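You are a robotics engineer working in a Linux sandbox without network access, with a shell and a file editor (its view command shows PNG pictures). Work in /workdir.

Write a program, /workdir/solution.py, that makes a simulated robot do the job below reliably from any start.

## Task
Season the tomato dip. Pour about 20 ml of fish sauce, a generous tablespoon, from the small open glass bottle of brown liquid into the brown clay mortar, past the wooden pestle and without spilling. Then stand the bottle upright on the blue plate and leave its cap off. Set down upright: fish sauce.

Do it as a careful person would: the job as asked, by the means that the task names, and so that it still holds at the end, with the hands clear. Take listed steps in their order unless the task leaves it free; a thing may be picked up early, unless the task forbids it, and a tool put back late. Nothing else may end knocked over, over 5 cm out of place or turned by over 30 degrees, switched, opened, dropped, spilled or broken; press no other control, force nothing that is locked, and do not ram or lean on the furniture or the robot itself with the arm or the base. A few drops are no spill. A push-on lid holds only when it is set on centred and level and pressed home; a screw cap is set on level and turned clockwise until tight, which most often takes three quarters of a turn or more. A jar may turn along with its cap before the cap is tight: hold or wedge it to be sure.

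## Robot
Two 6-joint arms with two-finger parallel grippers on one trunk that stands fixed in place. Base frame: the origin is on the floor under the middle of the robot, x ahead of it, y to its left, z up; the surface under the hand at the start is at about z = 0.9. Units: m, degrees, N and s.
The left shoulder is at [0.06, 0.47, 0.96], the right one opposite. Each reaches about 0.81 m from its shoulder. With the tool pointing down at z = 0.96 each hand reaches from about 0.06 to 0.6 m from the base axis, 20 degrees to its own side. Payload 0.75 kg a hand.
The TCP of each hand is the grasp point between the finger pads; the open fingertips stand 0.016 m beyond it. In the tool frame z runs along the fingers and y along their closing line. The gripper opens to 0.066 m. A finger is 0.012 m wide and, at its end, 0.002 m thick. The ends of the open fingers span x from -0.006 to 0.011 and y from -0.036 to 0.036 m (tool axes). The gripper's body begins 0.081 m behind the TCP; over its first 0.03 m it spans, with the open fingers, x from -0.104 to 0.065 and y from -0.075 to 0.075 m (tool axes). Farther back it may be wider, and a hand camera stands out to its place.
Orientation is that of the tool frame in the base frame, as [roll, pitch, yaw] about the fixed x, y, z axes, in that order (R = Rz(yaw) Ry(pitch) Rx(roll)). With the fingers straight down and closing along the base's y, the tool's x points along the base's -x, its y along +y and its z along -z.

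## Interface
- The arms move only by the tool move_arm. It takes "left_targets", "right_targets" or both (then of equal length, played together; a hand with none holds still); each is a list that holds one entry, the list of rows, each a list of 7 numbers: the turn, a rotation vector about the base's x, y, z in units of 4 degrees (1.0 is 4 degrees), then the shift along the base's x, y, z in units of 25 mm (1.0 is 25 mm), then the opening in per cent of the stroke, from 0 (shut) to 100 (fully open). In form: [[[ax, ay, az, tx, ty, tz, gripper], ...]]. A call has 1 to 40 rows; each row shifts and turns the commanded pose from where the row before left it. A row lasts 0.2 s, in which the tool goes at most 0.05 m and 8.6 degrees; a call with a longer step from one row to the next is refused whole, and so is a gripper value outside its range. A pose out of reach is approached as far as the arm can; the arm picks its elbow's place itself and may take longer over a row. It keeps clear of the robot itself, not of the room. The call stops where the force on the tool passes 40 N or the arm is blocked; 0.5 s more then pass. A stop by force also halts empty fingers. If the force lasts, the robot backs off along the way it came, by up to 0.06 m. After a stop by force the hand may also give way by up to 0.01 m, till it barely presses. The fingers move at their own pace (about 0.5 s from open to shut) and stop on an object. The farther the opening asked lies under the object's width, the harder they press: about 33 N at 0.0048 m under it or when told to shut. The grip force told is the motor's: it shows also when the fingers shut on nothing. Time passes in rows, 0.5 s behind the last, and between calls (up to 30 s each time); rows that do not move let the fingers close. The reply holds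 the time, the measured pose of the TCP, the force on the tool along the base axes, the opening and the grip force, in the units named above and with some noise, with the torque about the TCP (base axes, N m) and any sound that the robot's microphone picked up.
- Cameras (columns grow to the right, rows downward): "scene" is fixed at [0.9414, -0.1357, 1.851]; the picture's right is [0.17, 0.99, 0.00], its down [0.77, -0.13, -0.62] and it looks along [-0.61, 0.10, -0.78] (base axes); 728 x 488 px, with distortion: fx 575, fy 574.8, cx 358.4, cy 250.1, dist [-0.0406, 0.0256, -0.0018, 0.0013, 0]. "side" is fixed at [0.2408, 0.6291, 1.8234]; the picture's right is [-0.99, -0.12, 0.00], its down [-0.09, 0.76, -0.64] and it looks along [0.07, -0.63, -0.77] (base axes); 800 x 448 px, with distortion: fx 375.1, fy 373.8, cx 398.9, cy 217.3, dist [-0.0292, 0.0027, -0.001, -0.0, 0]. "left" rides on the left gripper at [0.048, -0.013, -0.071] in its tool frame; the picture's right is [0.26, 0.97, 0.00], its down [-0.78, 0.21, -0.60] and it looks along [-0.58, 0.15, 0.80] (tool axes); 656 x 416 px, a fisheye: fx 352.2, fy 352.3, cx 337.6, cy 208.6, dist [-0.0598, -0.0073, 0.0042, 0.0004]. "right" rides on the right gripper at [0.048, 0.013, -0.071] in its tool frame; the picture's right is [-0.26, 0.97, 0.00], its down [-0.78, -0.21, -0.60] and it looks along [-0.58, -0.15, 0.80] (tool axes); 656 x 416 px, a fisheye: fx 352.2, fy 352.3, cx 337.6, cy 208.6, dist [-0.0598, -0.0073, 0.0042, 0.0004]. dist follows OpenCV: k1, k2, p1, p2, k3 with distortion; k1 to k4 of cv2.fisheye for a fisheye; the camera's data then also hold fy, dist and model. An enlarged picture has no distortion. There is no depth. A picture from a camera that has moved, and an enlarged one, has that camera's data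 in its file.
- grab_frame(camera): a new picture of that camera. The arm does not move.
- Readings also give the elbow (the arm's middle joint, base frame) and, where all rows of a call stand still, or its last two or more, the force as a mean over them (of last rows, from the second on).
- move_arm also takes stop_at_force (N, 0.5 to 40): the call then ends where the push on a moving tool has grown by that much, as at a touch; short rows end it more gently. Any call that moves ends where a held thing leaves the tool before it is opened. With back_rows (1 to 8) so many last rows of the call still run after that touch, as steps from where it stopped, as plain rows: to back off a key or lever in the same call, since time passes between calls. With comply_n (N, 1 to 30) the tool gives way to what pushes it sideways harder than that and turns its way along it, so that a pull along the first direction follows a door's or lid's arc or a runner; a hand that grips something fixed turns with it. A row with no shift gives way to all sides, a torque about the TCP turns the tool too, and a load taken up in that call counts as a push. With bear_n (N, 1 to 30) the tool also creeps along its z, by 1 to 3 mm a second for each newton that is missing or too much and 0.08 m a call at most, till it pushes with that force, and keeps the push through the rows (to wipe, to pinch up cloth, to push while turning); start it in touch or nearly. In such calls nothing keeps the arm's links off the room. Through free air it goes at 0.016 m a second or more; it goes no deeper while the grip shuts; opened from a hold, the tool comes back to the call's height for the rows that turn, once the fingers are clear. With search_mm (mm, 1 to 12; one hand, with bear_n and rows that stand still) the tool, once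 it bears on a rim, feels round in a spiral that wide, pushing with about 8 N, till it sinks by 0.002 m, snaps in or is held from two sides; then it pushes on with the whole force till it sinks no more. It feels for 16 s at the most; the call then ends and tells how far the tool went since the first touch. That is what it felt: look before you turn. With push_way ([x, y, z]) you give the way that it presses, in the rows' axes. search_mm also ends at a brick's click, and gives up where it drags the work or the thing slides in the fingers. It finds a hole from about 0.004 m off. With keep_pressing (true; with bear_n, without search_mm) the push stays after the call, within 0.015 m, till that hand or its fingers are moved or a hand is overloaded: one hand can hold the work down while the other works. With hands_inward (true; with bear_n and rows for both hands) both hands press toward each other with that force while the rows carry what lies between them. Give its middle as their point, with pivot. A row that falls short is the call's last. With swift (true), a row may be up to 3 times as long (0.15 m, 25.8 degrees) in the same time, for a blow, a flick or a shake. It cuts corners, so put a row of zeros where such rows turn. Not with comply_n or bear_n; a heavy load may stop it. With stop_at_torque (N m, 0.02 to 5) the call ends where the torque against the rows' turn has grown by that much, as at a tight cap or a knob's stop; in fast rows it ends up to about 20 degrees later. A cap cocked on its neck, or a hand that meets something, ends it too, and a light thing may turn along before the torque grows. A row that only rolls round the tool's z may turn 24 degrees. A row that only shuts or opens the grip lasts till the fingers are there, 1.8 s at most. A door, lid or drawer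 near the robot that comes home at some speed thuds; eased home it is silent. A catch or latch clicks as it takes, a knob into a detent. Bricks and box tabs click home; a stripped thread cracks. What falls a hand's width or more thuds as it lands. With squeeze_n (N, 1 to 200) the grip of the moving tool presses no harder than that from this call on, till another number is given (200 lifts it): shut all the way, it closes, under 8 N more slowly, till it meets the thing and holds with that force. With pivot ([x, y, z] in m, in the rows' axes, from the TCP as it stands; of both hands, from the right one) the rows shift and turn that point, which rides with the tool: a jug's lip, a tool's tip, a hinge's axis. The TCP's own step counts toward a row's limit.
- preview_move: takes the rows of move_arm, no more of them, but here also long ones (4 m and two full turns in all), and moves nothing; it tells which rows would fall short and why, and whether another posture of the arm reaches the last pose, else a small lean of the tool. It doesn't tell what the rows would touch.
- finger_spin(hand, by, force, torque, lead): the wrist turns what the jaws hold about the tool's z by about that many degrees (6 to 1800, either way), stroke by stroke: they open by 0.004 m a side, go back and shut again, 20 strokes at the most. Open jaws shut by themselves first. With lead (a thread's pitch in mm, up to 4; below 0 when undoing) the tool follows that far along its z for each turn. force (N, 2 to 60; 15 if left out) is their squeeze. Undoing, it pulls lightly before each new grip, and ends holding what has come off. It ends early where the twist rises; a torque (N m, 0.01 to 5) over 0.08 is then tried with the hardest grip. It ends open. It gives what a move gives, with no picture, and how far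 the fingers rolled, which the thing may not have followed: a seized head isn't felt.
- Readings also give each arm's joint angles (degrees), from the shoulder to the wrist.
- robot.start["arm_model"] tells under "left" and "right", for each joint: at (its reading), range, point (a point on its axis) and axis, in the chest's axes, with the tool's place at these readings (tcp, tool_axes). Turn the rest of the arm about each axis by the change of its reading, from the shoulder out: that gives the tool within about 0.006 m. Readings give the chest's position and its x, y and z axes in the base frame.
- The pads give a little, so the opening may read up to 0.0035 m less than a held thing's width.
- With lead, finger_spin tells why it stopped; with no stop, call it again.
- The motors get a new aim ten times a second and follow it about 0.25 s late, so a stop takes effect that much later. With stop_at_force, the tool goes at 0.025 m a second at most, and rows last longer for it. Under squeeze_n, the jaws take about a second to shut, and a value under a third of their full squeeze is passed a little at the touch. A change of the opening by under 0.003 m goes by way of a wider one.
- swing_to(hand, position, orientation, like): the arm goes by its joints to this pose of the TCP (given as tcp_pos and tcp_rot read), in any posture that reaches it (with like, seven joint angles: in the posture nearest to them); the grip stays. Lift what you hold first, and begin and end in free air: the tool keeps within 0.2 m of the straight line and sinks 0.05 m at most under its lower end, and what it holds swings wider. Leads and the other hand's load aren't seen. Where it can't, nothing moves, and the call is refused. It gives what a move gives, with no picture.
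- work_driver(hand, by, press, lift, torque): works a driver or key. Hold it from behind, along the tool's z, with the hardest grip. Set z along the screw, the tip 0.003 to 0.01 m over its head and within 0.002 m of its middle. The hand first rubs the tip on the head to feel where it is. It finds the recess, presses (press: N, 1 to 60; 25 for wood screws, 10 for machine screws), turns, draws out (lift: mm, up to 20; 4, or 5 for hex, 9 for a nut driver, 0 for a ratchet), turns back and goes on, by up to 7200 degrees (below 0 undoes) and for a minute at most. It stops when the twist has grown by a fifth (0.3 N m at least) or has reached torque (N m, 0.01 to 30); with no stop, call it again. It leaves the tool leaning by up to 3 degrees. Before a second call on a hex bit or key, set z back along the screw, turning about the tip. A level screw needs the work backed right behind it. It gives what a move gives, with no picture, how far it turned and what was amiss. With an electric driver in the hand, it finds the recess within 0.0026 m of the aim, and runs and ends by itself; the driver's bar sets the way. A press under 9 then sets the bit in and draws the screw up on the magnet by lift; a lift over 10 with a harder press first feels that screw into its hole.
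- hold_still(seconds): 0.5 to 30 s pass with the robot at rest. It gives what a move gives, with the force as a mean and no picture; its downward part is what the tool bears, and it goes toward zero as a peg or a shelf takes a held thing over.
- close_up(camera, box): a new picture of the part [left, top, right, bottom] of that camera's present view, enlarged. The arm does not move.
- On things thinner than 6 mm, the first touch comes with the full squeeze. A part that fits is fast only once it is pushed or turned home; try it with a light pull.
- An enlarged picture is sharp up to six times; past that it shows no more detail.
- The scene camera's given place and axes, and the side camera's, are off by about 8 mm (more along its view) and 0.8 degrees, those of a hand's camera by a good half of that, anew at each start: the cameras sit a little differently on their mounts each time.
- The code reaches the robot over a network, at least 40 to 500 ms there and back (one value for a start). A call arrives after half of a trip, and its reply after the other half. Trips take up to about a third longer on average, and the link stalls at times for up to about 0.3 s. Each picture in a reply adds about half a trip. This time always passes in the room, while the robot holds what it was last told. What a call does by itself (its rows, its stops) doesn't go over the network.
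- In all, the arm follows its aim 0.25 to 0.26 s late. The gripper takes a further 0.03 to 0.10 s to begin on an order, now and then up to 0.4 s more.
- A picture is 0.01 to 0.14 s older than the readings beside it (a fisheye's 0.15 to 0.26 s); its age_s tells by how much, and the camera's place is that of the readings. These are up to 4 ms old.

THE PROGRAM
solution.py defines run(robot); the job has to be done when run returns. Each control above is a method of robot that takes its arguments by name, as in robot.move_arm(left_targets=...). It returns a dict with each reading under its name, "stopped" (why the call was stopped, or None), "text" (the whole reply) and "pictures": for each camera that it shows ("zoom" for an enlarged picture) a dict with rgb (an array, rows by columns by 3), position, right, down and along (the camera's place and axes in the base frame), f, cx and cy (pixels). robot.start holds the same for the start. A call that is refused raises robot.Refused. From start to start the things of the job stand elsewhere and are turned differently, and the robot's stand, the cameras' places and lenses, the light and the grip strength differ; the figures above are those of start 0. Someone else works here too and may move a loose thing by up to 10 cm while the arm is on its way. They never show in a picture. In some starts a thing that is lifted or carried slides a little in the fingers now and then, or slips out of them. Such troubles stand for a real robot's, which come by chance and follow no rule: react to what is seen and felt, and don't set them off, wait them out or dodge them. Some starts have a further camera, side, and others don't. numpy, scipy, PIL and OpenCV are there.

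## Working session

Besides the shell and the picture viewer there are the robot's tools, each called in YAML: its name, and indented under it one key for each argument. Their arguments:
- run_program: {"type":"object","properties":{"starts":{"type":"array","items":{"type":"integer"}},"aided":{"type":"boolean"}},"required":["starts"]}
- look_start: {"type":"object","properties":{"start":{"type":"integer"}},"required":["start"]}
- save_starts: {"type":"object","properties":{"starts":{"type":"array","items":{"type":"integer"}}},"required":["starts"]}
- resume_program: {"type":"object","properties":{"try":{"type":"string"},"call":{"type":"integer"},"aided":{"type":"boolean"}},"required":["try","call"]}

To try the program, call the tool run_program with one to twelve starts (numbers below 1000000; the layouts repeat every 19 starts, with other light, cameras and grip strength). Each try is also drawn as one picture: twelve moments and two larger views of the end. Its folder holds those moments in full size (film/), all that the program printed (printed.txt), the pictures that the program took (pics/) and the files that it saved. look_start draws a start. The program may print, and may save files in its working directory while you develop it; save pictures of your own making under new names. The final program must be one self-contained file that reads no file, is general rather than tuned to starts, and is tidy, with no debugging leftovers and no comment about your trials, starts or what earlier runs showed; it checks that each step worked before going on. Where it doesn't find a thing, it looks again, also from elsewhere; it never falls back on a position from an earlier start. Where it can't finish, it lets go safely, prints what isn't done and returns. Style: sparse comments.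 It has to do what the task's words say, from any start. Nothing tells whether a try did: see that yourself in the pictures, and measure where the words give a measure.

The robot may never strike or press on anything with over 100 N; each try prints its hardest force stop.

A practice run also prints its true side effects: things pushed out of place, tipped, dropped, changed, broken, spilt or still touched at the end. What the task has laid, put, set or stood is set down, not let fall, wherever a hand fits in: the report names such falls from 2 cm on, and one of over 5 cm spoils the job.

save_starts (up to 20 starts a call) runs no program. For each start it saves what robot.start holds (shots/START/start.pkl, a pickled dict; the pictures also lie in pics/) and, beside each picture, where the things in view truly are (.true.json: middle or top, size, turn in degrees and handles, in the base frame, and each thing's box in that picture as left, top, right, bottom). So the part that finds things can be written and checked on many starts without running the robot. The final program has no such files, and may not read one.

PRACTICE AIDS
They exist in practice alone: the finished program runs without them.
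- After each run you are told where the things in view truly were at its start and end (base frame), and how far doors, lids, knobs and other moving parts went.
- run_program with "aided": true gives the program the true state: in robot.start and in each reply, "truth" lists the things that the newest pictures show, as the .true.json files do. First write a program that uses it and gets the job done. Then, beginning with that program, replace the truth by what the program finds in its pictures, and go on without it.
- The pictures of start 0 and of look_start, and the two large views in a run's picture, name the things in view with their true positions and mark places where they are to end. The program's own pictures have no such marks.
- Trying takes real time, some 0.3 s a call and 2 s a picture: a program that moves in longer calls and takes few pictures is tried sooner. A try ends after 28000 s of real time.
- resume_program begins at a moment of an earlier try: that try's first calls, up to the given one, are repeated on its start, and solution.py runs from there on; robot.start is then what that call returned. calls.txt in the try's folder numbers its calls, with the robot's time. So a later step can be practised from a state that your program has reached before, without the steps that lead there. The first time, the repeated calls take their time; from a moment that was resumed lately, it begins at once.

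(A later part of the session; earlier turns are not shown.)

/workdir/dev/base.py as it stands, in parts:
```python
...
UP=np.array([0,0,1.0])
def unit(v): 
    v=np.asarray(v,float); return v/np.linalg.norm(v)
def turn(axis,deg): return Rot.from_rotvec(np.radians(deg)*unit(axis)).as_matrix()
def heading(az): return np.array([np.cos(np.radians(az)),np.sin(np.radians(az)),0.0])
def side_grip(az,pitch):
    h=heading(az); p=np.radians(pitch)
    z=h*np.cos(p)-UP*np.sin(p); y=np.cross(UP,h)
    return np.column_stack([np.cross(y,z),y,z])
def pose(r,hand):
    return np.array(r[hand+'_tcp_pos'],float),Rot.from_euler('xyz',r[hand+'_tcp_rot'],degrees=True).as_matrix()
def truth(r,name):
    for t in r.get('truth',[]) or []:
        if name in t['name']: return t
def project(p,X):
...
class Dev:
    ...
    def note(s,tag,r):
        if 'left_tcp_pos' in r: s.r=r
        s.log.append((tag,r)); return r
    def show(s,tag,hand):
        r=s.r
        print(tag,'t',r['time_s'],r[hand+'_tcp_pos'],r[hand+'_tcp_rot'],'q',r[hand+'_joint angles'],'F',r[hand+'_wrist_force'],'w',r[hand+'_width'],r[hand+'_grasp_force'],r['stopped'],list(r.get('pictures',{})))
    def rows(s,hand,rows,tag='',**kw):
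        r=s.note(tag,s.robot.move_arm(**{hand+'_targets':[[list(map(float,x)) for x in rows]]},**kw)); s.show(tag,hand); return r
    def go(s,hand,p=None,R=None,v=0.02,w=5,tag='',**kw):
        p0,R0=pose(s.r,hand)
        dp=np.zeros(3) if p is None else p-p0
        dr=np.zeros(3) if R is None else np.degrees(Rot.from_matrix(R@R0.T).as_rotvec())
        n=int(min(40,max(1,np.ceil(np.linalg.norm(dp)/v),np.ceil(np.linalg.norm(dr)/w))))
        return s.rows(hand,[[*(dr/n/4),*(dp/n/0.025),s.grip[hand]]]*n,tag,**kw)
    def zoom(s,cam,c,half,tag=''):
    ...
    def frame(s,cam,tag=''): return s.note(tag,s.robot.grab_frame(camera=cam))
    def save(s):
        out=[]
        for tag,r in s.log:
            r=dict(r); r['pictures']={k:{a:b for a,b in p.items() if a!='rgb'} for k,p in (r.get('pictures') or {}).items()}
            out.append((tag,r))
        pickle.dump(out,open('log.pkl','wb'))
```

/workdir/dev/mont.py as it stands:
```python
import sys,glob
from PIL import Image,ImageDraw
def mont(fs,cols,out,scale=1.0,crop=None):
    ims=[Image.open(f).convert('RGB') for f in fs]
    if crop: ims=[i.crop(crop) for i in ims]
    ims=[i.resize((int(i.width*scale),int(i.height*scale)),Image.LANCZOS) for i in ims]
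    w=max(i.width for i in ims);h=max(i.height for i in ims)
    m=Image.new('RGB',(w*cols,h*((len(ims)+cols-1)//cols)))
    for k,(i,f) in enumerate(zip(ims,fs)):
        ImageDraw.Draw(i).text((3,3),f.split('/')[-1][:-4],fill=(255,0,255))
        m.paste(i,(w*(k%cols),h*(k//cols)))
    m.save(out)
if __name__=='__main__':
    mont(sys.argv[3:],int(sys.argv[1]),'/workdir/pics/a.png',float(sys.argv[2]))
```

View /workdir/pics/a.png

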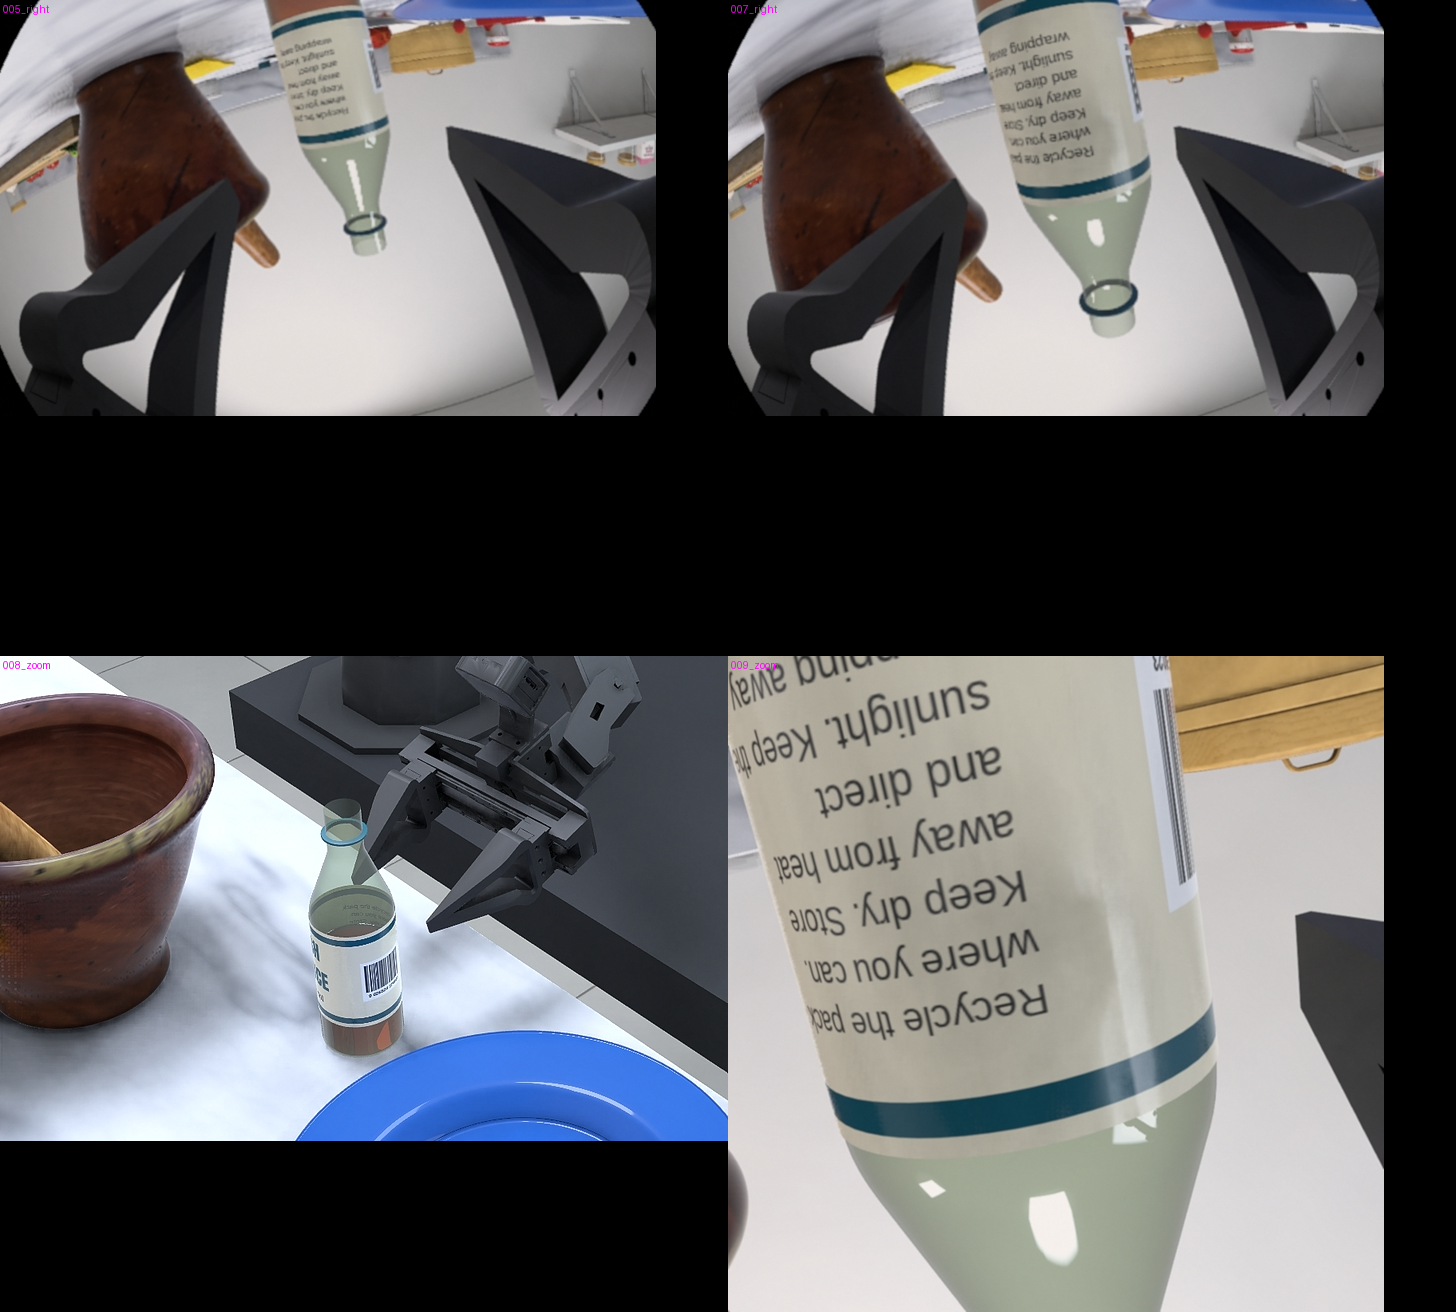

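```bash
cd /workdir/dev; cat > kin.py <<'EOF'
class Kin:
    def __init__(s,start,hand):
        m=start['arm_model'][hand]
        P=np.array(m['point'])+np.array(start['chest position']); A=np.array(m['axis'])
        tcp=np.array(m['tcp'])+np.array(start['chest position']); tz=np.array(m['tool_axes'])[:,2]
        s.sh=P[1]; s.L=[np.linalg.norm(P[3]-P[1]),np.linalg.norm(P[5]-P[3]),np.linalg.norm(tcp-P[5])]
        up=P[3]-P[1]
        s.bend=np.degrees(np.arcsin(np.hypot(up[0],up[1])/s.L[0]))*np.sign(up[0])-m['at'][1]
        s.sg=np.sign(A[0][2]); s.range=np.array(m['range'])
    def ik(s,p,R,branch):
        w=p-s.L[2]*R[:,2]-s.sh
        az=np.degrees(np.arctan2(w[1],w[0])); d=np.linalg.norm(w); a,b=s.L[:2]
        if d>a+b-1e-3: return None
        up=np.degrees(np.arccos(w[2]/d)-np.arccos((a*a+d*d-b*b)/(2*a*d)))
        el=180-np.degrees(np.arccos((a*a+b*b-d*d)/(2*a*b)))
        F=turn(UP,az)@turn([0,1,0],up+el)
        M=F.T@R
        q5=branch*np.arccos(np.clip(M[2,2],-1,1))
        q4=np.arctan2(branch*M[1,2],branch*M[0,2]); q6=np.arctan2(branch*M[2,1],-branch*M[2,0])
        return np.array([s.sg*az,up-s.bend,0,el+s.bend,s.sg*np.degrees(q4),np.degrees(q5),s.sg*np.degrees(q6)])
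EOF
cat > t.py <<'EOF'
exec(open('base.py').read()); exec(open('kin.py').read())
np.set_printoptions(precision=1,suppress=True)
s=pickle.load(open('../shots/17/start.pkl','rb'))
k=Kin(s,'right'); print(k.sh,k.L,k.bend)
for tag,r in pickle.load(open('../runs/003_start17/log.pkl','rb')):
    if 'right_tcp_pos' in r: print(k.ik(*pose(r,'right'),1),k.ik(*pose(r,'right'),-1),r['right_joint angles'])
k=Kin(s,'left'); print(k.ik(*pose(s,'left'),1))
EOF
python3 t.py
cat > e2.py <<'EOF'
def euler(R): return [float(a) for a in Rot.from_matrix(R).as_euler('xyz',degrees=True)]
def run(robot):
    d=Dev(robot); b=np.array(truth(robot.start,'bottle')['centre']); b[2]=0.9
    m=np.array(truth(robot.start,'mortar')['centre']); m[2]=1.062
    hand='right'; az=5; R=side_grip(az,12); g=b+UP*0.092; K=Kin(robot.start,hand)
    def tb(r):
        t=truth(r,'bottle'); print('   truth',t and (t['centre'],t['tilt'],t['yaw']),[k for k in (t or {}) if k not in('name','centre','size','yaw','tilt','foot_top_z')])
    p=g-heading(az)*0.12+UP*0.16
    d.note('swing',robot.swing_to(hand=hand,position=list(map(float,p)),orientation=euler(R),like=list(map(float,K.ik(p,R,-1))))); d.show('swing',hand)
    d.go(hand,g-heading(az)*0.10,R,tag='pre')
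    d.go(hand,g-heading(az)*0.10,R,tag='pre2')
    d.frame(hand)
    d.go(hand,g-heading(az)*0.04,R,v=0.01,tag='near')
    d.frame(hand)
    d.go(hand,g,R,v=0.01,tag='at')
    tb(d.frame(hand))
    d.grip[hand]=0
    d.rows(hand,[[0,0,0,0,0,0,0]]*3,'shut')
    tb(d.frame(hand))
    d.go(hand,g+UP*0.03,R,v=0.01,tag='lift')
    tb(d.zoom('scene',g+UP*0.03,0.11))
    land=m-0.05*heading(25); 
    az2=10; R0=side_grip(az2,12)
    R1=turn(R0[:,2],80)@R0
    ax=R1@(R0.T@UP)
    tcp=land+UP*0.075-ax*0.081
    d.go(hand,np.array([*g[:2],tcp[2]])-heading(az)*0.03,R,v=0.015,tag='up')
    d.go(hand,tcp+0.06*heading(az2+90),turn(R0[:,2],45)@R0,v=0.015,w=3,tag='t45')
    d.go(hand,tcp,turn(R0[:,2],64)@R0,v=0.01,w=2,tag='t64')
    for i in range(11):
        p,Rn=pose(d.r,hand)
        print('tilt read',np.degrees(np.arccos((Rn@R0.T@UP)[2])))
        tb(d.frame(hand)); d.zoom('scene',tcp+ax*0.02-UP*0.02,0.09)
        if i<10: d.rows(hand,[[*(Rn[:,2]*1/4),0,0,0,0]]*2+[[0]*7]*3,'roll')
    d.rows(hand,[[*(-Rn[:,2]*5/4),0,0,0,0]]*4,'back')
    d.go(hand,tcp+0.06*heading(az2+90),turn(R0[:,2],45)@R0,v=0.015,w=3,tag='t45')
    d.go(hand,np.array([*g[:2],tcp[2]])-heading(az)*0.03,R,v=0.015,tag='up')
    d.go(hand,g+UP*0.03,R,v=0.01,tag='lift')
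    tb(d.zoom('scene',g+UP*0.03,0.11))
    d.save()
EOF
cat base.py kin.py e2.py > ../solution.py
```

```text
[ 0.1 -0.5  1. ] [np.float64(0.30588097358286276), np.float64(0.300037247687683), np.float64(0.19980382879214323)] 11.224401663530019
[ 88.5   3.2   0.  100.3 -76.5  80.5 100.7] [ 88.5   3.2   0.  100.3 103.5 -80.5 -79.3] [88.5, 3.1, 0.0, 100.3, -76.5, 80.4, 100.6]
[ 82.7  16.9   0.  111.2 -85.3  71.6 126.6] [ 82.7  16.9   0.  111.2  94.7 -71.6 -53.4] [82.6, 16.9, 0.0, 111.3, -85.4, 71.6, 126.5]
[ 82.2  17.1   0.  112.5 -86.6  70.7 127.3] [ 82.2  17.1   0.  112.5  93.4 -70.7 -52.7] [82.2, 17.1, 0.0, 112.4, -86.5, 70.7, 127.1]
[ 72.4  19.8   0.  108.1 -91.   63.  124.7] [ 72.4  19.8   0.  108.1  89.  -63.  -55.3] [72.4, 19.8, 0.0, 108.2, -91.0, 63.0, 124.8]
[  0.2 -19.2   0.   90.7  -0.1 108.9   0.1]
```

run_program:
  starts: [17]
  aided: true

```text
start 17: the program ran to its end; ended at 49 s after 52 calls; force stops 0; side effects: fish sauce is still touched; picture: runs/004_start17/film.png
truly, at the start (base frame, m): fish sauce bottle middle [0.422, -0.069, 0.986], turned 64.0 degrees; clay mortar middle [0.52, -0.25, 0.981], turned -90.0 degrees; dinner plate middle [0.46, 0.12, 0.912], turned -90.0 degrees; wooden pestle middle [0.579, -0.223, 1.058], turned -168.0 degrees; roasted shallot piece middle [0.498, -0.218, 0.944], turned 56.0 degrees; kitchen scale tare button middle [0.634, 0.31, 0.919], slid to -0.0 (shut 0.0, open 0.002)
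truly, at the end (base frame, m): fish sauce bottle middle [0.426, -0.057, 1.024], turned 84.0 degrees; clay mortar middle [0.52, -0.25, 0.981], turned -90.0 degrees; dinner plate middle [0.46, 0.12, 0.912], turned -90.0 degrees; roasted shallot piece middle [0.498, -0.218, 0.944], turned 56.0 degrees; wooden pestle middle [0.579, -0.223, 1.058], turned -168.0 degrees; roasted tomato middle [0.692, -0.062, 0.925], turned 35.0 degrees; roasted tomato middle [0.69, 0.002, 0.925], turned -20.0 degrees; side plate middle [0.71, -0.03, 0.91], turned -90.0 degrees; roasted tomato middle [0.745, -0.03, 0.926], turned -160.0 degrees; spoon middle [0.69, 0.125, 0.909], turned -2.0 degrees; yellow cloth middle [0.717, -0.298, 0.903], its own corners [[0.624, -0.205, 0.903], [0.618, -0.382, 0.903], [0.805, -0.388, 0.906], [0.81, -0.212, 0.903]], 100% lying open; kitchen scale tare button middle [0.634, 0.31, 0.919], slid to -0.0 (shut 0.0, open 0.002); tongs middle [0.736, 0.235, 0.915], turned 2.0 degrees
truly, parts that move: kitchen scale tare button slides from 0 (shut) to 2 (open) mm: -0 at the start, -0 to -0 on the way, -0 at the end; top drawer slides from 0 (shut) to 475 (open) mm: 0 at the start, 0 to 0 on the way, 0 at the end
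] F [10.8, 11.5, -3.2] w 0.0499 31.9 None []
tilt read 66.59426639515254
   truth ([0.481, -0.181, 1.122], 64, 52.0) []
roll t 27.8 [0.4753, -0.1952, 1.1233] [102.6, 19.3, 103.5] q [47.6, -2.6, 0.0, 111.6, 84.8, -37.5, -3.9] F [8.2, 5.4, -3.6] w 0.0499 32.2 None []
tilt read 68.52485910504517
   truth ([0.481, -0.182, 1.121], 66, 49.0) []
roll t 29.5 [0.4753, -0.1956, 1.1239] [102.3, 17.5, 102.9] q [47.6, -2.6, 0.0, 111.6, 84.6, -37.6, -1.9] F [5.1, 4.9, -6.3] w 0.0499 31.9 None []
tilt read 70.34375320047027
   truth ([0.481, -0.182, 1.122], 67, 47.0) []
roll t 31.2 [0.475, -0.1962, 1.124] [102.4, 15.6, 102.3] q [47.6, -2.6, 0.0, 111.6, 85.1, -37.8, -0.4] F [2.1, -1.4, -7.8] w 0.0499 32.0 None []
tilt read 72.1789782909149
   truth ([0.481, -0.182, 1.122], 69, 43.0) []
roll t 32.9 [0.4749, -0.1962, 1.1243] [102.1, 13.3, 101.7] q [47.7, -2.7, 0.0, 111.6, 85.0, -38.0, 2.0] F [5.4, 4.0, -6.7] w 0.0499 32.6 None []
tilt read 74.48825964359894
   truth ([0.48, -0.182, 1.123], 72, 39.0) []
roll t 34.6 [0.4749, -0.1968, 1.1255] [101.8, 11.4, 101.1] q [47.7, -2.7, 0.0, 111.6, 84.7, -38.2, 4.2] F [7.1, 5.8, -2.8] w 0.0499 31.9 None []
tilt read 76.407412839036
   truth ([0.48, -0.183, 1.124], 74, 35.0) []
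roll t 36.4 [0.4749, -0.1972, 1.1256] [101.8, 9.6, 100.7] q [47.7, -2.7, 0.0, 111.6, 84.9, -38.2, 5.9] F [2.4, 3.7, -5.9] w 0.0499 31.8 None []
tilt read 78.16779870533207
   truth ([0.48, -0.183, 1.124], 75, 32.0) []
roll t 38.0 [0.4741, -0.1969, 1.1254] [101.8, 7.4, 100.0] q [47.9, -2.8, 0.0, 111.5, 85.2, -38.5, 8.0] F [0.5, 0.9, -7.7] w 0.0499 31.6 None []
tilt read 80.3200690733801
   truth ([0.48, -0.183, 1.125], 78, 27.0) []
roll t 39.8 [0.474, -0.1965, 1.1259] [101.7, 5.6, 99.8] q [47.9, -2.8, 0.0, 111.5, 85.1, -38.4, 9.8] F [3.5, 4.7, -4.5] w 0.0499 31.8 None []
tilt read 82.10193426368474
   truth ([0.48, -0.182, 1.125], 79, 23.0) []
back t 41.3 [0.4745, -0.196, 1.125] [103.2, 24.8, 104.8] q [47.6, -2.8, 0.0, 111.5, 85.4, -37.6, -10.2] F [2.6, 4.2, -6.8] w 0.0499 31.5 None []
t45 t 43.2 [0.4606, -0.1376, 1.1282] [105.6, 42.8, 112.0] q [54.7, 2.8, 0.0, 104.5, 88.2, -42.4, -30.8] F [-7.1, -13.6, -6.1] w 0.0499 32.0 None []
up t 45.8 [0.3935, -0.072, 1.119] [178.8, 77.6, -175.2] q [69.7, 10.6, 0.0, 95.2, 95.8, -61.6, -78.3] F [-3.7, -14.9, -6.1] w 0.0499 31.4 None []
lift t 48.8 [0.4213, -0.0672, 1.0293] [178.8, 78.5, -176.2] q [66.7, 20.5, 0.0, 99.8, 85.9, -59.8, -61.4] F [0.1, -0.5, 2.4] w 0.0499 31.2 None []
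   truth ([0.426, -0.057, 1.025], 3, 84.0) []
```

```bash
cd /workdir; head -22 runs/004_start17/printed.txt; ls runs/004_start17/pics | grep png | tr '\n' ' '; python3 dev/mont.py 3 0.8 $(ls runs/004_start17/pics/*right.png | grep -v /000_ | tail -13|head -1) $(ls runs/004_start17/pics/*right.png | grep -v /000_ | tail -12)
```

```text
swing t 4.4 [0.3034, -0.079, 1.1499] [179.8, 77.7, -174.9] q [82.5, 4.5, 0.0, 97.4, 99.8, -75.2, -80.7] F [1.3, -2.9, 2.5] w 0.0661 0.1 None []
pre t 6.5 [0.32, -0.0772, 0.9932] [-179.3, 77.8, -174.7] q [80.2, 18.4, 0.0, 111.1, 90.5, -71.2, -52.4] F [-1.6, 1.7, 5.3] w 0.0661 0.0 None []
pre2 t 7.4 [0.3223, -0.0779, 0.9916] [-178.9, 77.9, -174.1] q [79.8, 18.5, 0.0, 111.3, 90.1, -70.9, -52.1] F [-1.5, 2.7, 4.4] w 0.0661 0.2 None []
near t 9.5 [0.3827, -0.0759, 0.9871] [-178.4, 78.0, -173.4] q [71.3, 21.5, 0.0, 107.5, 84.6, -64.1, -52.7] F [-6.5, -12.4, 2.4] w 0.0661 0.1 None []
at t 11.3 [0.4226, -0.0696, 0.9916] [179.7, 77.8, -175.4] q [66.4, 23.9, 0.0, 102.0, 83.3, -59.8, -55.4] F [-7.0, -13.3, 1.4] w 0.0661 0.1 None []
   truth ([0.429, -0.067, 0.987], 2, 83.0) []
shut t 12.7 [0.424, -0.0687, 0.9922] [-179.2, 78.0, -174.2] q [66.2, 24.1, 0.0, 101.8, 82.9, -59.7, -55.5] F [-5.4, -13.7, 3.1] w 0.0502 33.1 None []
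   truth ([0.429, -0.059, 0.988], 4, 84.0) []
lift t 13.9 [0.4221, -0.0683, 0.9952] [-171.9, 76.3, -167.1] q [66.4, 23.4, 0.0, 101.0, 85.7, -59.3, -59.8] F [0.8, 3.0, -11.6] w 0.0499 31.6 None []
   truth ([0.427, -0.059, 0.991], 4, 84.0) []
up t 16.4 [0.3953, -0.064, 1.1222] [-179.8, 78.0, -174.7] q [70.1, 12.5, 0.0, 92.2, 96.3, -63.1, -79.6] F [2.5, 0.5, -11.2] w 0.0499 31.9 None []
t45 t 19.9 [0.4635, -0.1306, 1.1251] [107.4, 43.3, 110.5] q [55.9, 5.4, 0.0, 100.9, 91.9, -46.0, -34.0] F [8.8, 16.4, -2.5] w 0.0499 31.0 None []
t64 t 22.6 [0.4759, -0.1945, 1.1238] [103.0, 25.0, 104.9] q [47.6, -2.4, 0.0, 111.4, 84.7, -37.5, -9.8] F [10.4, 14.2, -2.8] w 0.0499 31.8 None []
tilt read 62.88544650359492
   truth ([0.481, -0.181, 1.121], 60, 57.0) []
roll t 24.3 [0.4757, -0.1944, 1.1238] [102.8, 23.0, 104.5] q [47.5, -2.5, 0.0, 111.5, 84.5, -37.3, -7.5] F [11.2, 11.2, -2.0] w 0.0499 31.5 None []
tilt read 64.87506452845857
   truth ([0.481, -0.181, 1.122], 62, 55.0) []
roll t 26.0 [0.4756, -0.1947, 1.1241] [102.5, 21.3, 104.0] q [47.5, -2.5, 0.0, 111.6, 84.2, -37.4, -5.5] F [10.8, 11.5, -3.2] w 0.0499 31.9 None []
tilt read 66.59426639515254
   truth ([0.481, -0.181, 1.122], 64, 52.0) []
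roll t 27.8 [0.4753, -0.1952, 1.1233] [102.6, 19.3, 103.5] q [47.6, -2.6, 0.0, 111.6, 84.8, -37.5, -3.9] F [8.2, 5.4, -3.6] w 0.0499 32.2 None []
000_left.png 000_right.png 000_scene.png 000_side.png 005_right.png 007_right.png 009_right.png 012_right.png 014_zoom.png 019_right.png 020_zoom.png 022_right.png 023_zoom.png 026_right.png 027_zoom.png 029_right.png 030_zoom.png 032_right.png 033_zoom.png 036_right.png 037_zoom.png 039_right.png 040_zoom.png 042_right.png 043_zoom.png 046_right.png 047_zoom.png 049_right.png 050_zoom.png 052_right.png 053_zoom.png 060_zoom.png 
```

View /workdir/pics/a.png

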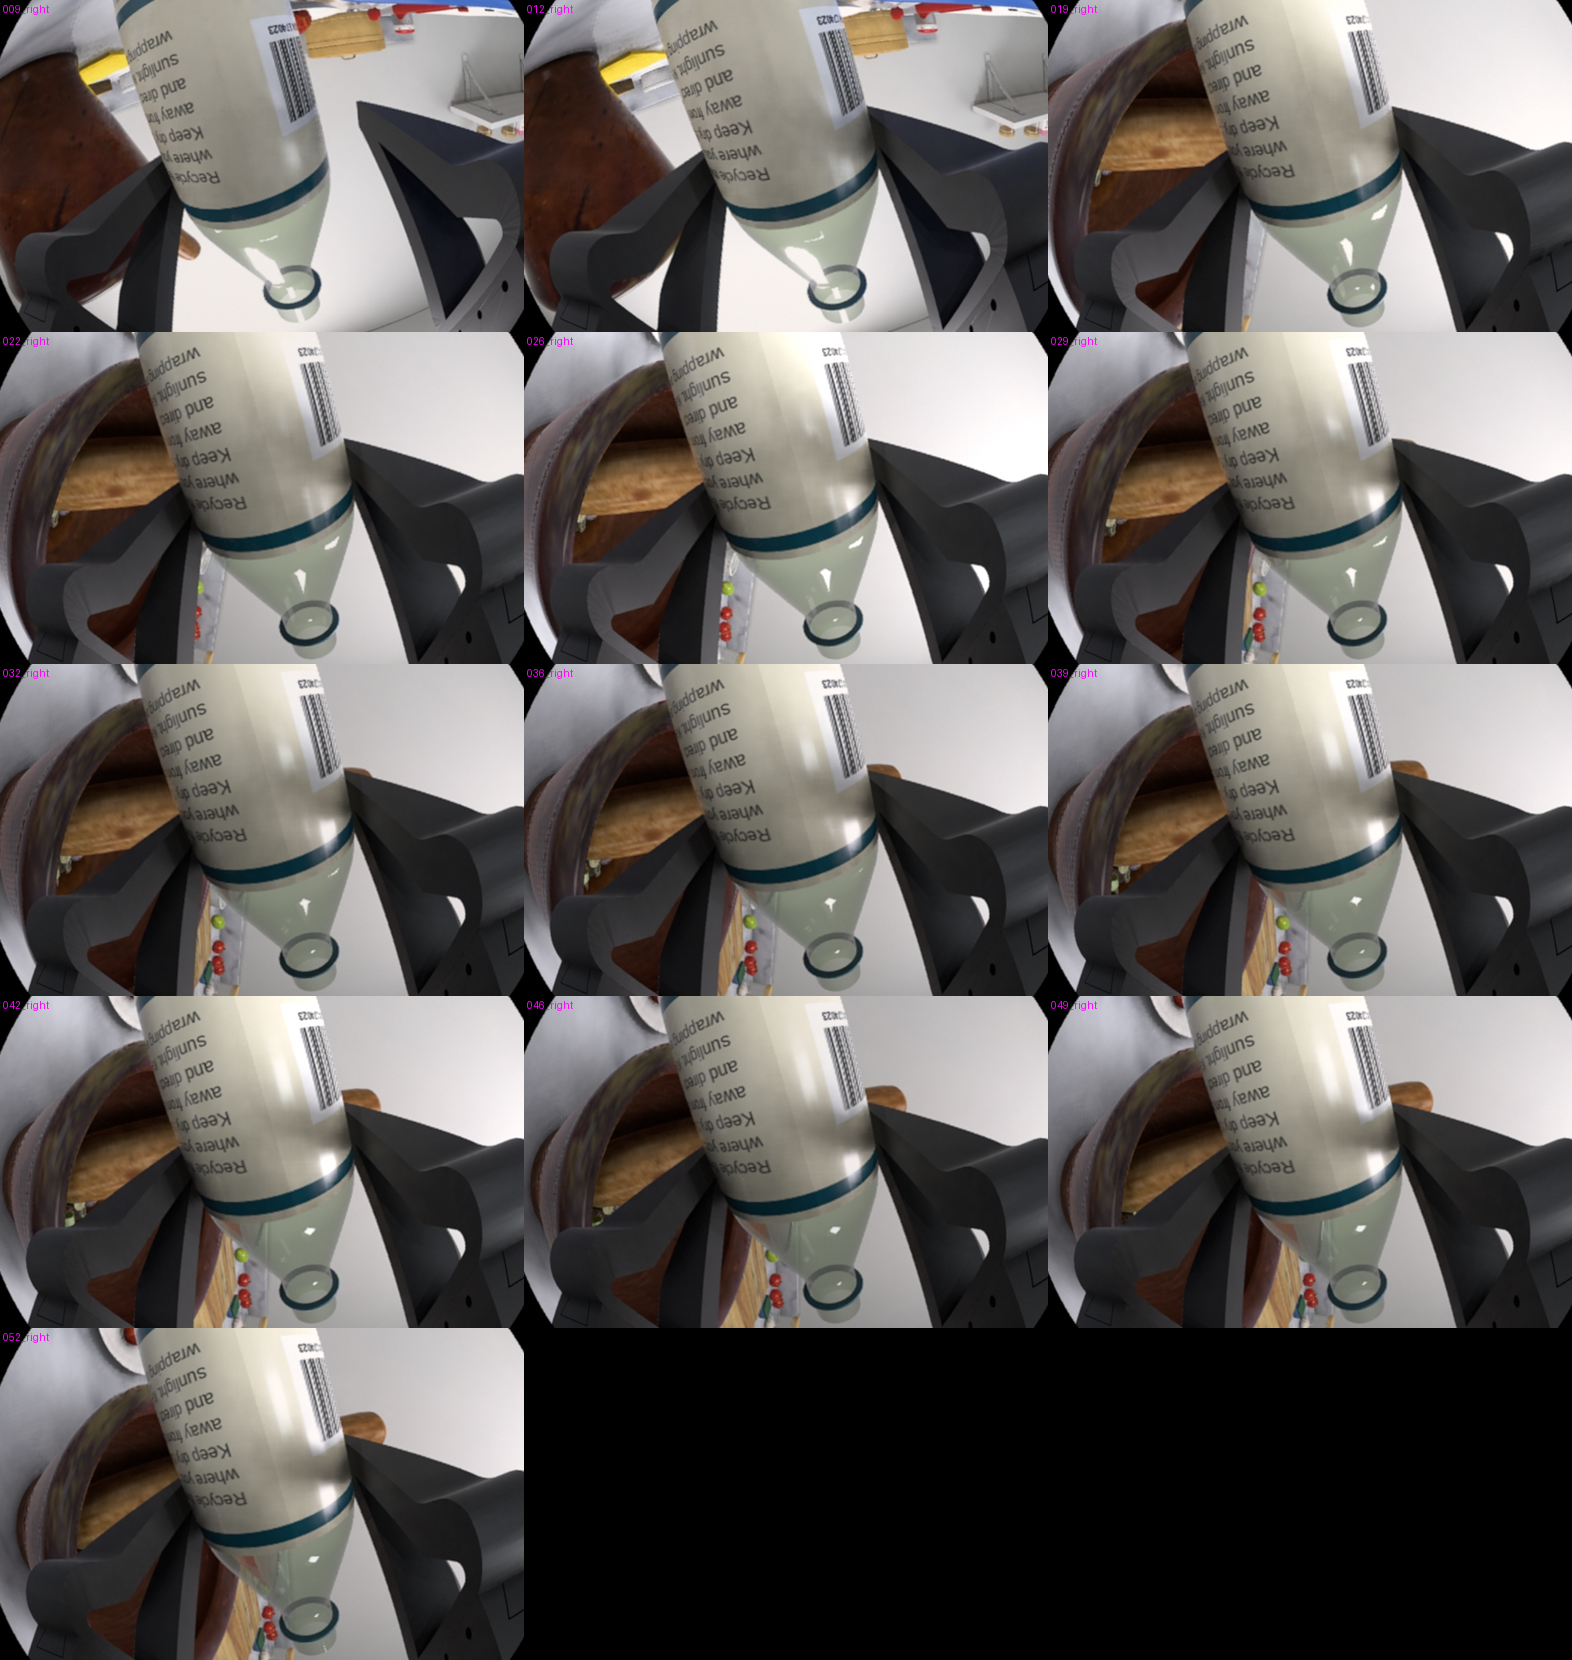

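```bash
cd /workdir; P=runs/004_start17/pics; python3 dev/mont.py 2 1 $P/014_zoom.png $P/060_zoom.png $P/020_zoom.png $P/037_zoom.png $P/050_zoom.png $P/053_zoom.png
```

```text
(no output)
```

View /workdir/pics/a.png

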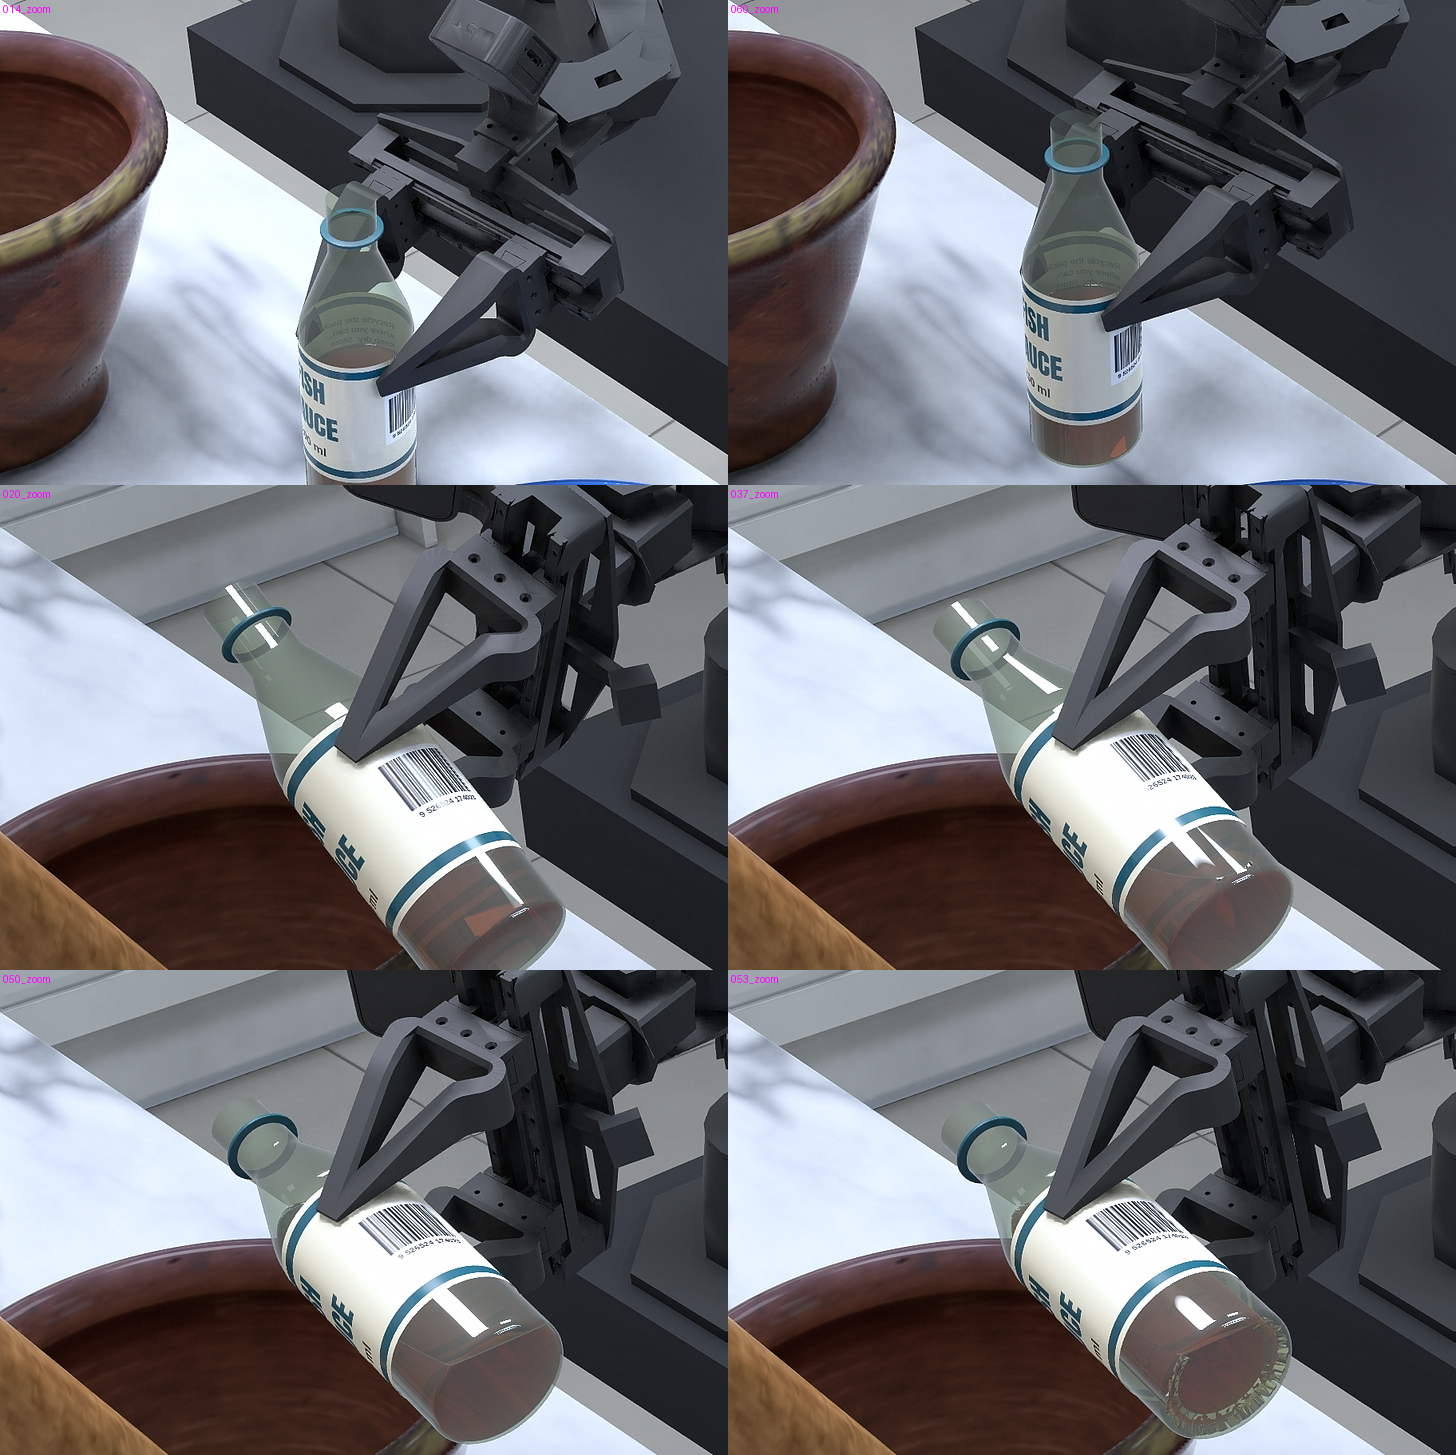

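```bash
cd /workdir/dev; cat >> base.py <<'EOF'
def load(f):
    import json
    from PIL import Image
    p={k:(np.array(v) if isinstance(v,list) else v) for k,v in json.load(open(f[:-4]+'.json')).items()}
    p['rgb']=np.array(Image.open(f).convert('RGB')); return p
def circle(c,ax,r,n=72):
    u=unit(np.cross(ax,[0.3,0.5,0.1])); v=np.cross(ax,u); t=np.linspace(0,2*np.pi,n,endpoint=False)[:,None]
    return c+r*(np.cos(t)*u+np.sin(t)*v)
EOF
cat > t.py <<'EOF'
exec(open('base.py').read())
out=[]
for f,b in (('../runs/002_start10/pics/001_zoom.png',(0.468,0.118)),('../runs/002_start17/pics/001_zoom.png',(0.422,-0.069)),('../runs/002_start4/pics/001_zoom.png',(0.539,0.009))):
    p=load(f); u,v=project(p,np.array([*b,0.986]))[0]
    x0=int(u)-90
    im=cv2.resize(p['rgb'][60:470,x0:x0+180],None,fx=3,fy=3,interpolation=cv2.INTER_CUBIC)
    for y in range(60,470,10):
        cv2.line(im,(0,(y-60)*3+1),(12,(y-60)*3+1),(255,0,0),1); 
        if y%20==0: cv2.putText(im,str(y),(14,(y-60)*3+5),0,0.4,(255,0,0))
    for x in range((x0//20+1)*20,x0+180,20):
        cv2.line(im,((x-x0)*3+1,0),((x-x0)*3+1,12),(255,0,0),1); cv2.putText(im,str(x),((x-x0)*3-12,24),0,0.4,(255,0,0))
    out.append(im)
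cv2.imwrite('../pics/a.png',np.hstack(out)[...,::-1])
EOF
python3 t.py
```

```text
(no output)
```

View /workdir/pics/a.png

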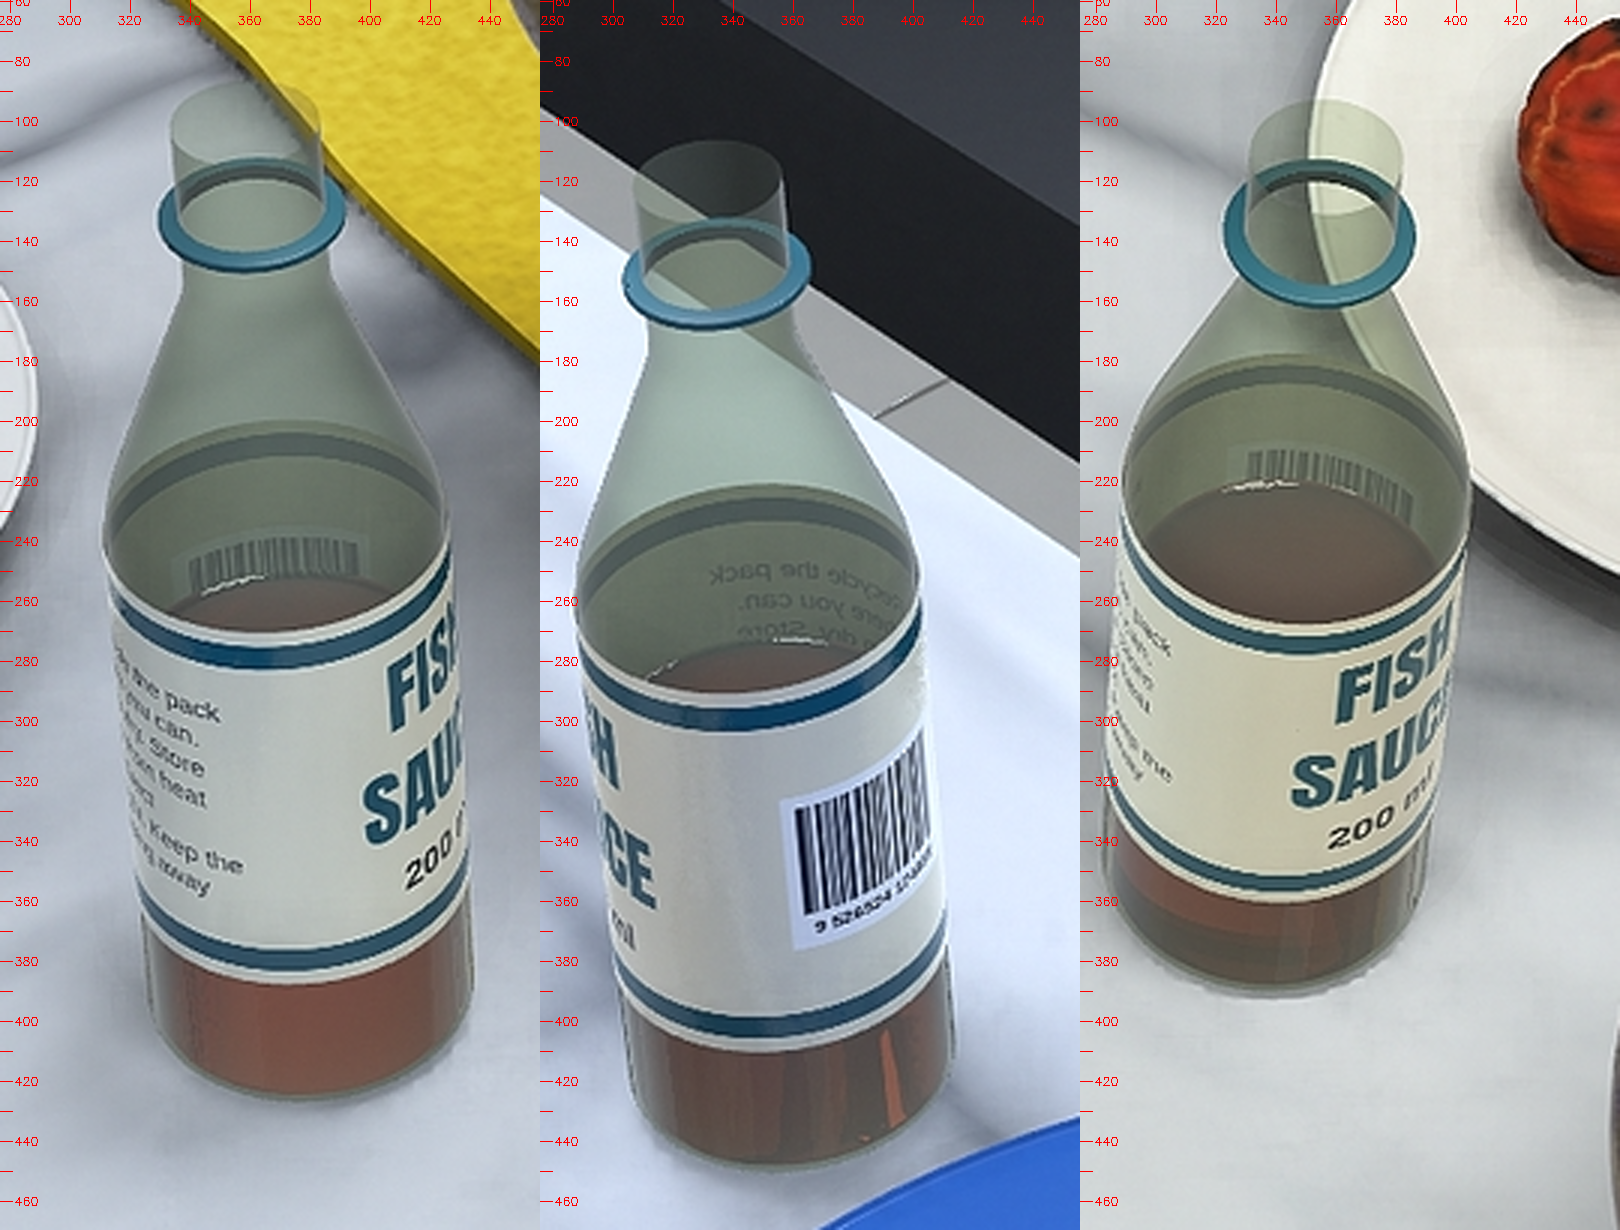

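```bash
cd /workdir/dev; cat > t.py <<'EOF'
exec(open('base.py').read())
from scipy.optimize import brentq
D={10:((0.468,0.118),[426.5,387.5,383.5,376.5,282.5,274,270.5],[199.5,203,211.5,251],150.5,112,86,(311,426),(329.5,392),(333.5,383.5)),
17:((0.422,-0.069),[449,410,406,398.5,303.5,294.5,290.5],[221,224.5,233.5,273],170,132,106,(287,403),(303,366),(306.5,357)),
4:((0.539,0.009),[392,360.5,357,351,278,270.5,267.5],[177.5,180.5,187.5,220],162.5,112.5,92.5,(288,405),(322.5,386.5),(330.5,382))}
for s,(b,near,far,rn,rf,mf,wb,wr,wn) in D.items():
    p=load(f'../runs/002_start{s}/pics/001_zoom.png'); c=np.array([*b,0.9])
    ext=lambda z,r,f,k=1:f(project(p,circle(c+UP*z,UP,r,720))[:,k])
    W=lambda z,r:ext(z,r,np.max,0)-ext(z,r,np.min,0)
    R=brentq(lambda r:W(0.1,r)-(wb[1]-wb[0]),0.01,0.04); rr=brentq(lambda r:W(0.155,r)-(wr[1]-wr[0]),0.005,0.04); rm=brentq(lambda r:W(0.173,r)-(wn[1]-wn[0]),0.005,0.04)
    dv=near[0]-ext(0,R,np.max)
    Z=lambda v,r,f:round(1000*brentq(lambda z:ext(z,r,f)+dv-v,-0.02,0.25),1)
    print(s,round(R,4),round(rr,4),round(rm,4),[Z(v,R,np.max) for v in near],[Z(v,R,np.min) for v in far[:3]],'liq',Z(far[3],R-0.002,np.min),'ring',Z(rn,rr,np.max),Z(rf,rr,np.min),'mouth',Z(mf,rm,np.min))
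EOF
python3 t.py
```

```text
10 0.0261 0.0138 0.0109 [-0.0, 24.3, 26.8, 31.0, 86.9, 91.8, 93.8] [94.1, 92.1, 87.1] liq 65.2 ring 151.2 152.5 mouth 168.6
17 0.0262 0.0139 0.011 [-0.0, 23.9, 26.3, 30.9, 86.5, 91.6, 93.9] [93.2, 91.2, 85.9] liq 64.2 ring 151.0 152.1 mouth 168.0
4 0.0262 0.0138 0.0109 [-0.0, 25.6, 28.3, 33.1, 88.6, 94.1, 96.2] [95.5, 93.4, 88.3] liq 67.0 ring 153.7 154.7 mouth 170.9
```

```bash
cd /workdir/dev; tail -14 ../runs/004_start17/calls.txt; cat > e3.py <<'EOF'
def run(robot):
    print(robot.start.keys())
    d=Dev(robot); hand='right'; d.grip[hand]=0
    d.note('',robot.hold_still(seconds=0.5))
    R0=side_grip(10,12); R=side_grip(5,12)
    def tb(r):
        t=truth(r,'bottle'); print('   truth',t and (t['centre'],t['tilt'],t['yaw']),t and t['foot_top_z'])
    for i in range(8):
        p,Rn=pose(d.r,hand)
        d.rows(hand,[[*(Rn[:,2]*1/4),0,0,0,0]]*1+[[0]*7]*2,'roll')
        p,Rn=pose(d.r,hand)
        print('tilt read',np.degrees(np.arccos((Rn@R0.T@UP)[2])))
        tb(d.note('z',robot.close_up(camera=hand,box=[230,260,470,412])))
        d.note('z',robot.close_up(camera='scene',box=[165,190,255,280]))
    d.rows(hand,[[*(-Rn[:,2]*5/4),0,0,0,0]]*5,'back')
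    d.go(hand,p+0.06*heading(100),turn(R0[:,2],45)@R0,v=0.015,w=3,tag='t45')
    d.go(hand,np.array([0.39,-0.07,1.12]),turn([0.72,-0.69,0],-15)@R,v=0.015,tag='up')
    d.note('z',robot.close_up(camera='scene',box=[235,190,345,310]))
    d.save()
EOF
cat base.py kin.py e3.py > ../solution.py; python3 -c "
exec(open('base.py').read())
s=pickle.load(open('../shots/17/start.pkl','rb'))
print(project(s['pictures']['scene'],np.array([[0.47,-0.27,1.13],[0.47,-0.27,1.06],[0.48,-0.12,1.11],[0.39,-0.06,1.12]])))"
```

```text
39 36.4 s move_arm
40 36.4 s grab_frame
41 36.5 s close_up
42 38.0 s move_arm
43 38.1 s grab_frame
44 38.2 s close_up
45 39.8 s move_arm
46 39.8 s grab_frame
47 39.9 s close_up
48 41.3 s move_arm
49 43.2 s move_arm
50 45.8 s move_arm
51 48.8 s move_arm
52 48.8 s close_up
[[179.362201   225.51310888]
 [185.13484074 259.27118308]
 [222.37419548 269.86002731]
 [288.72105068 258.52114866]]
```

```bash
cd /workdir/dev; sed -i 's/\[165,190,255,280\]/[140,205,250,300]/; s/\[235,190,345,310\]/[240,205,340,305]/' e3.py; cat base.py kin.py e3.py > ../solution.py
```

```text
(no output)
```

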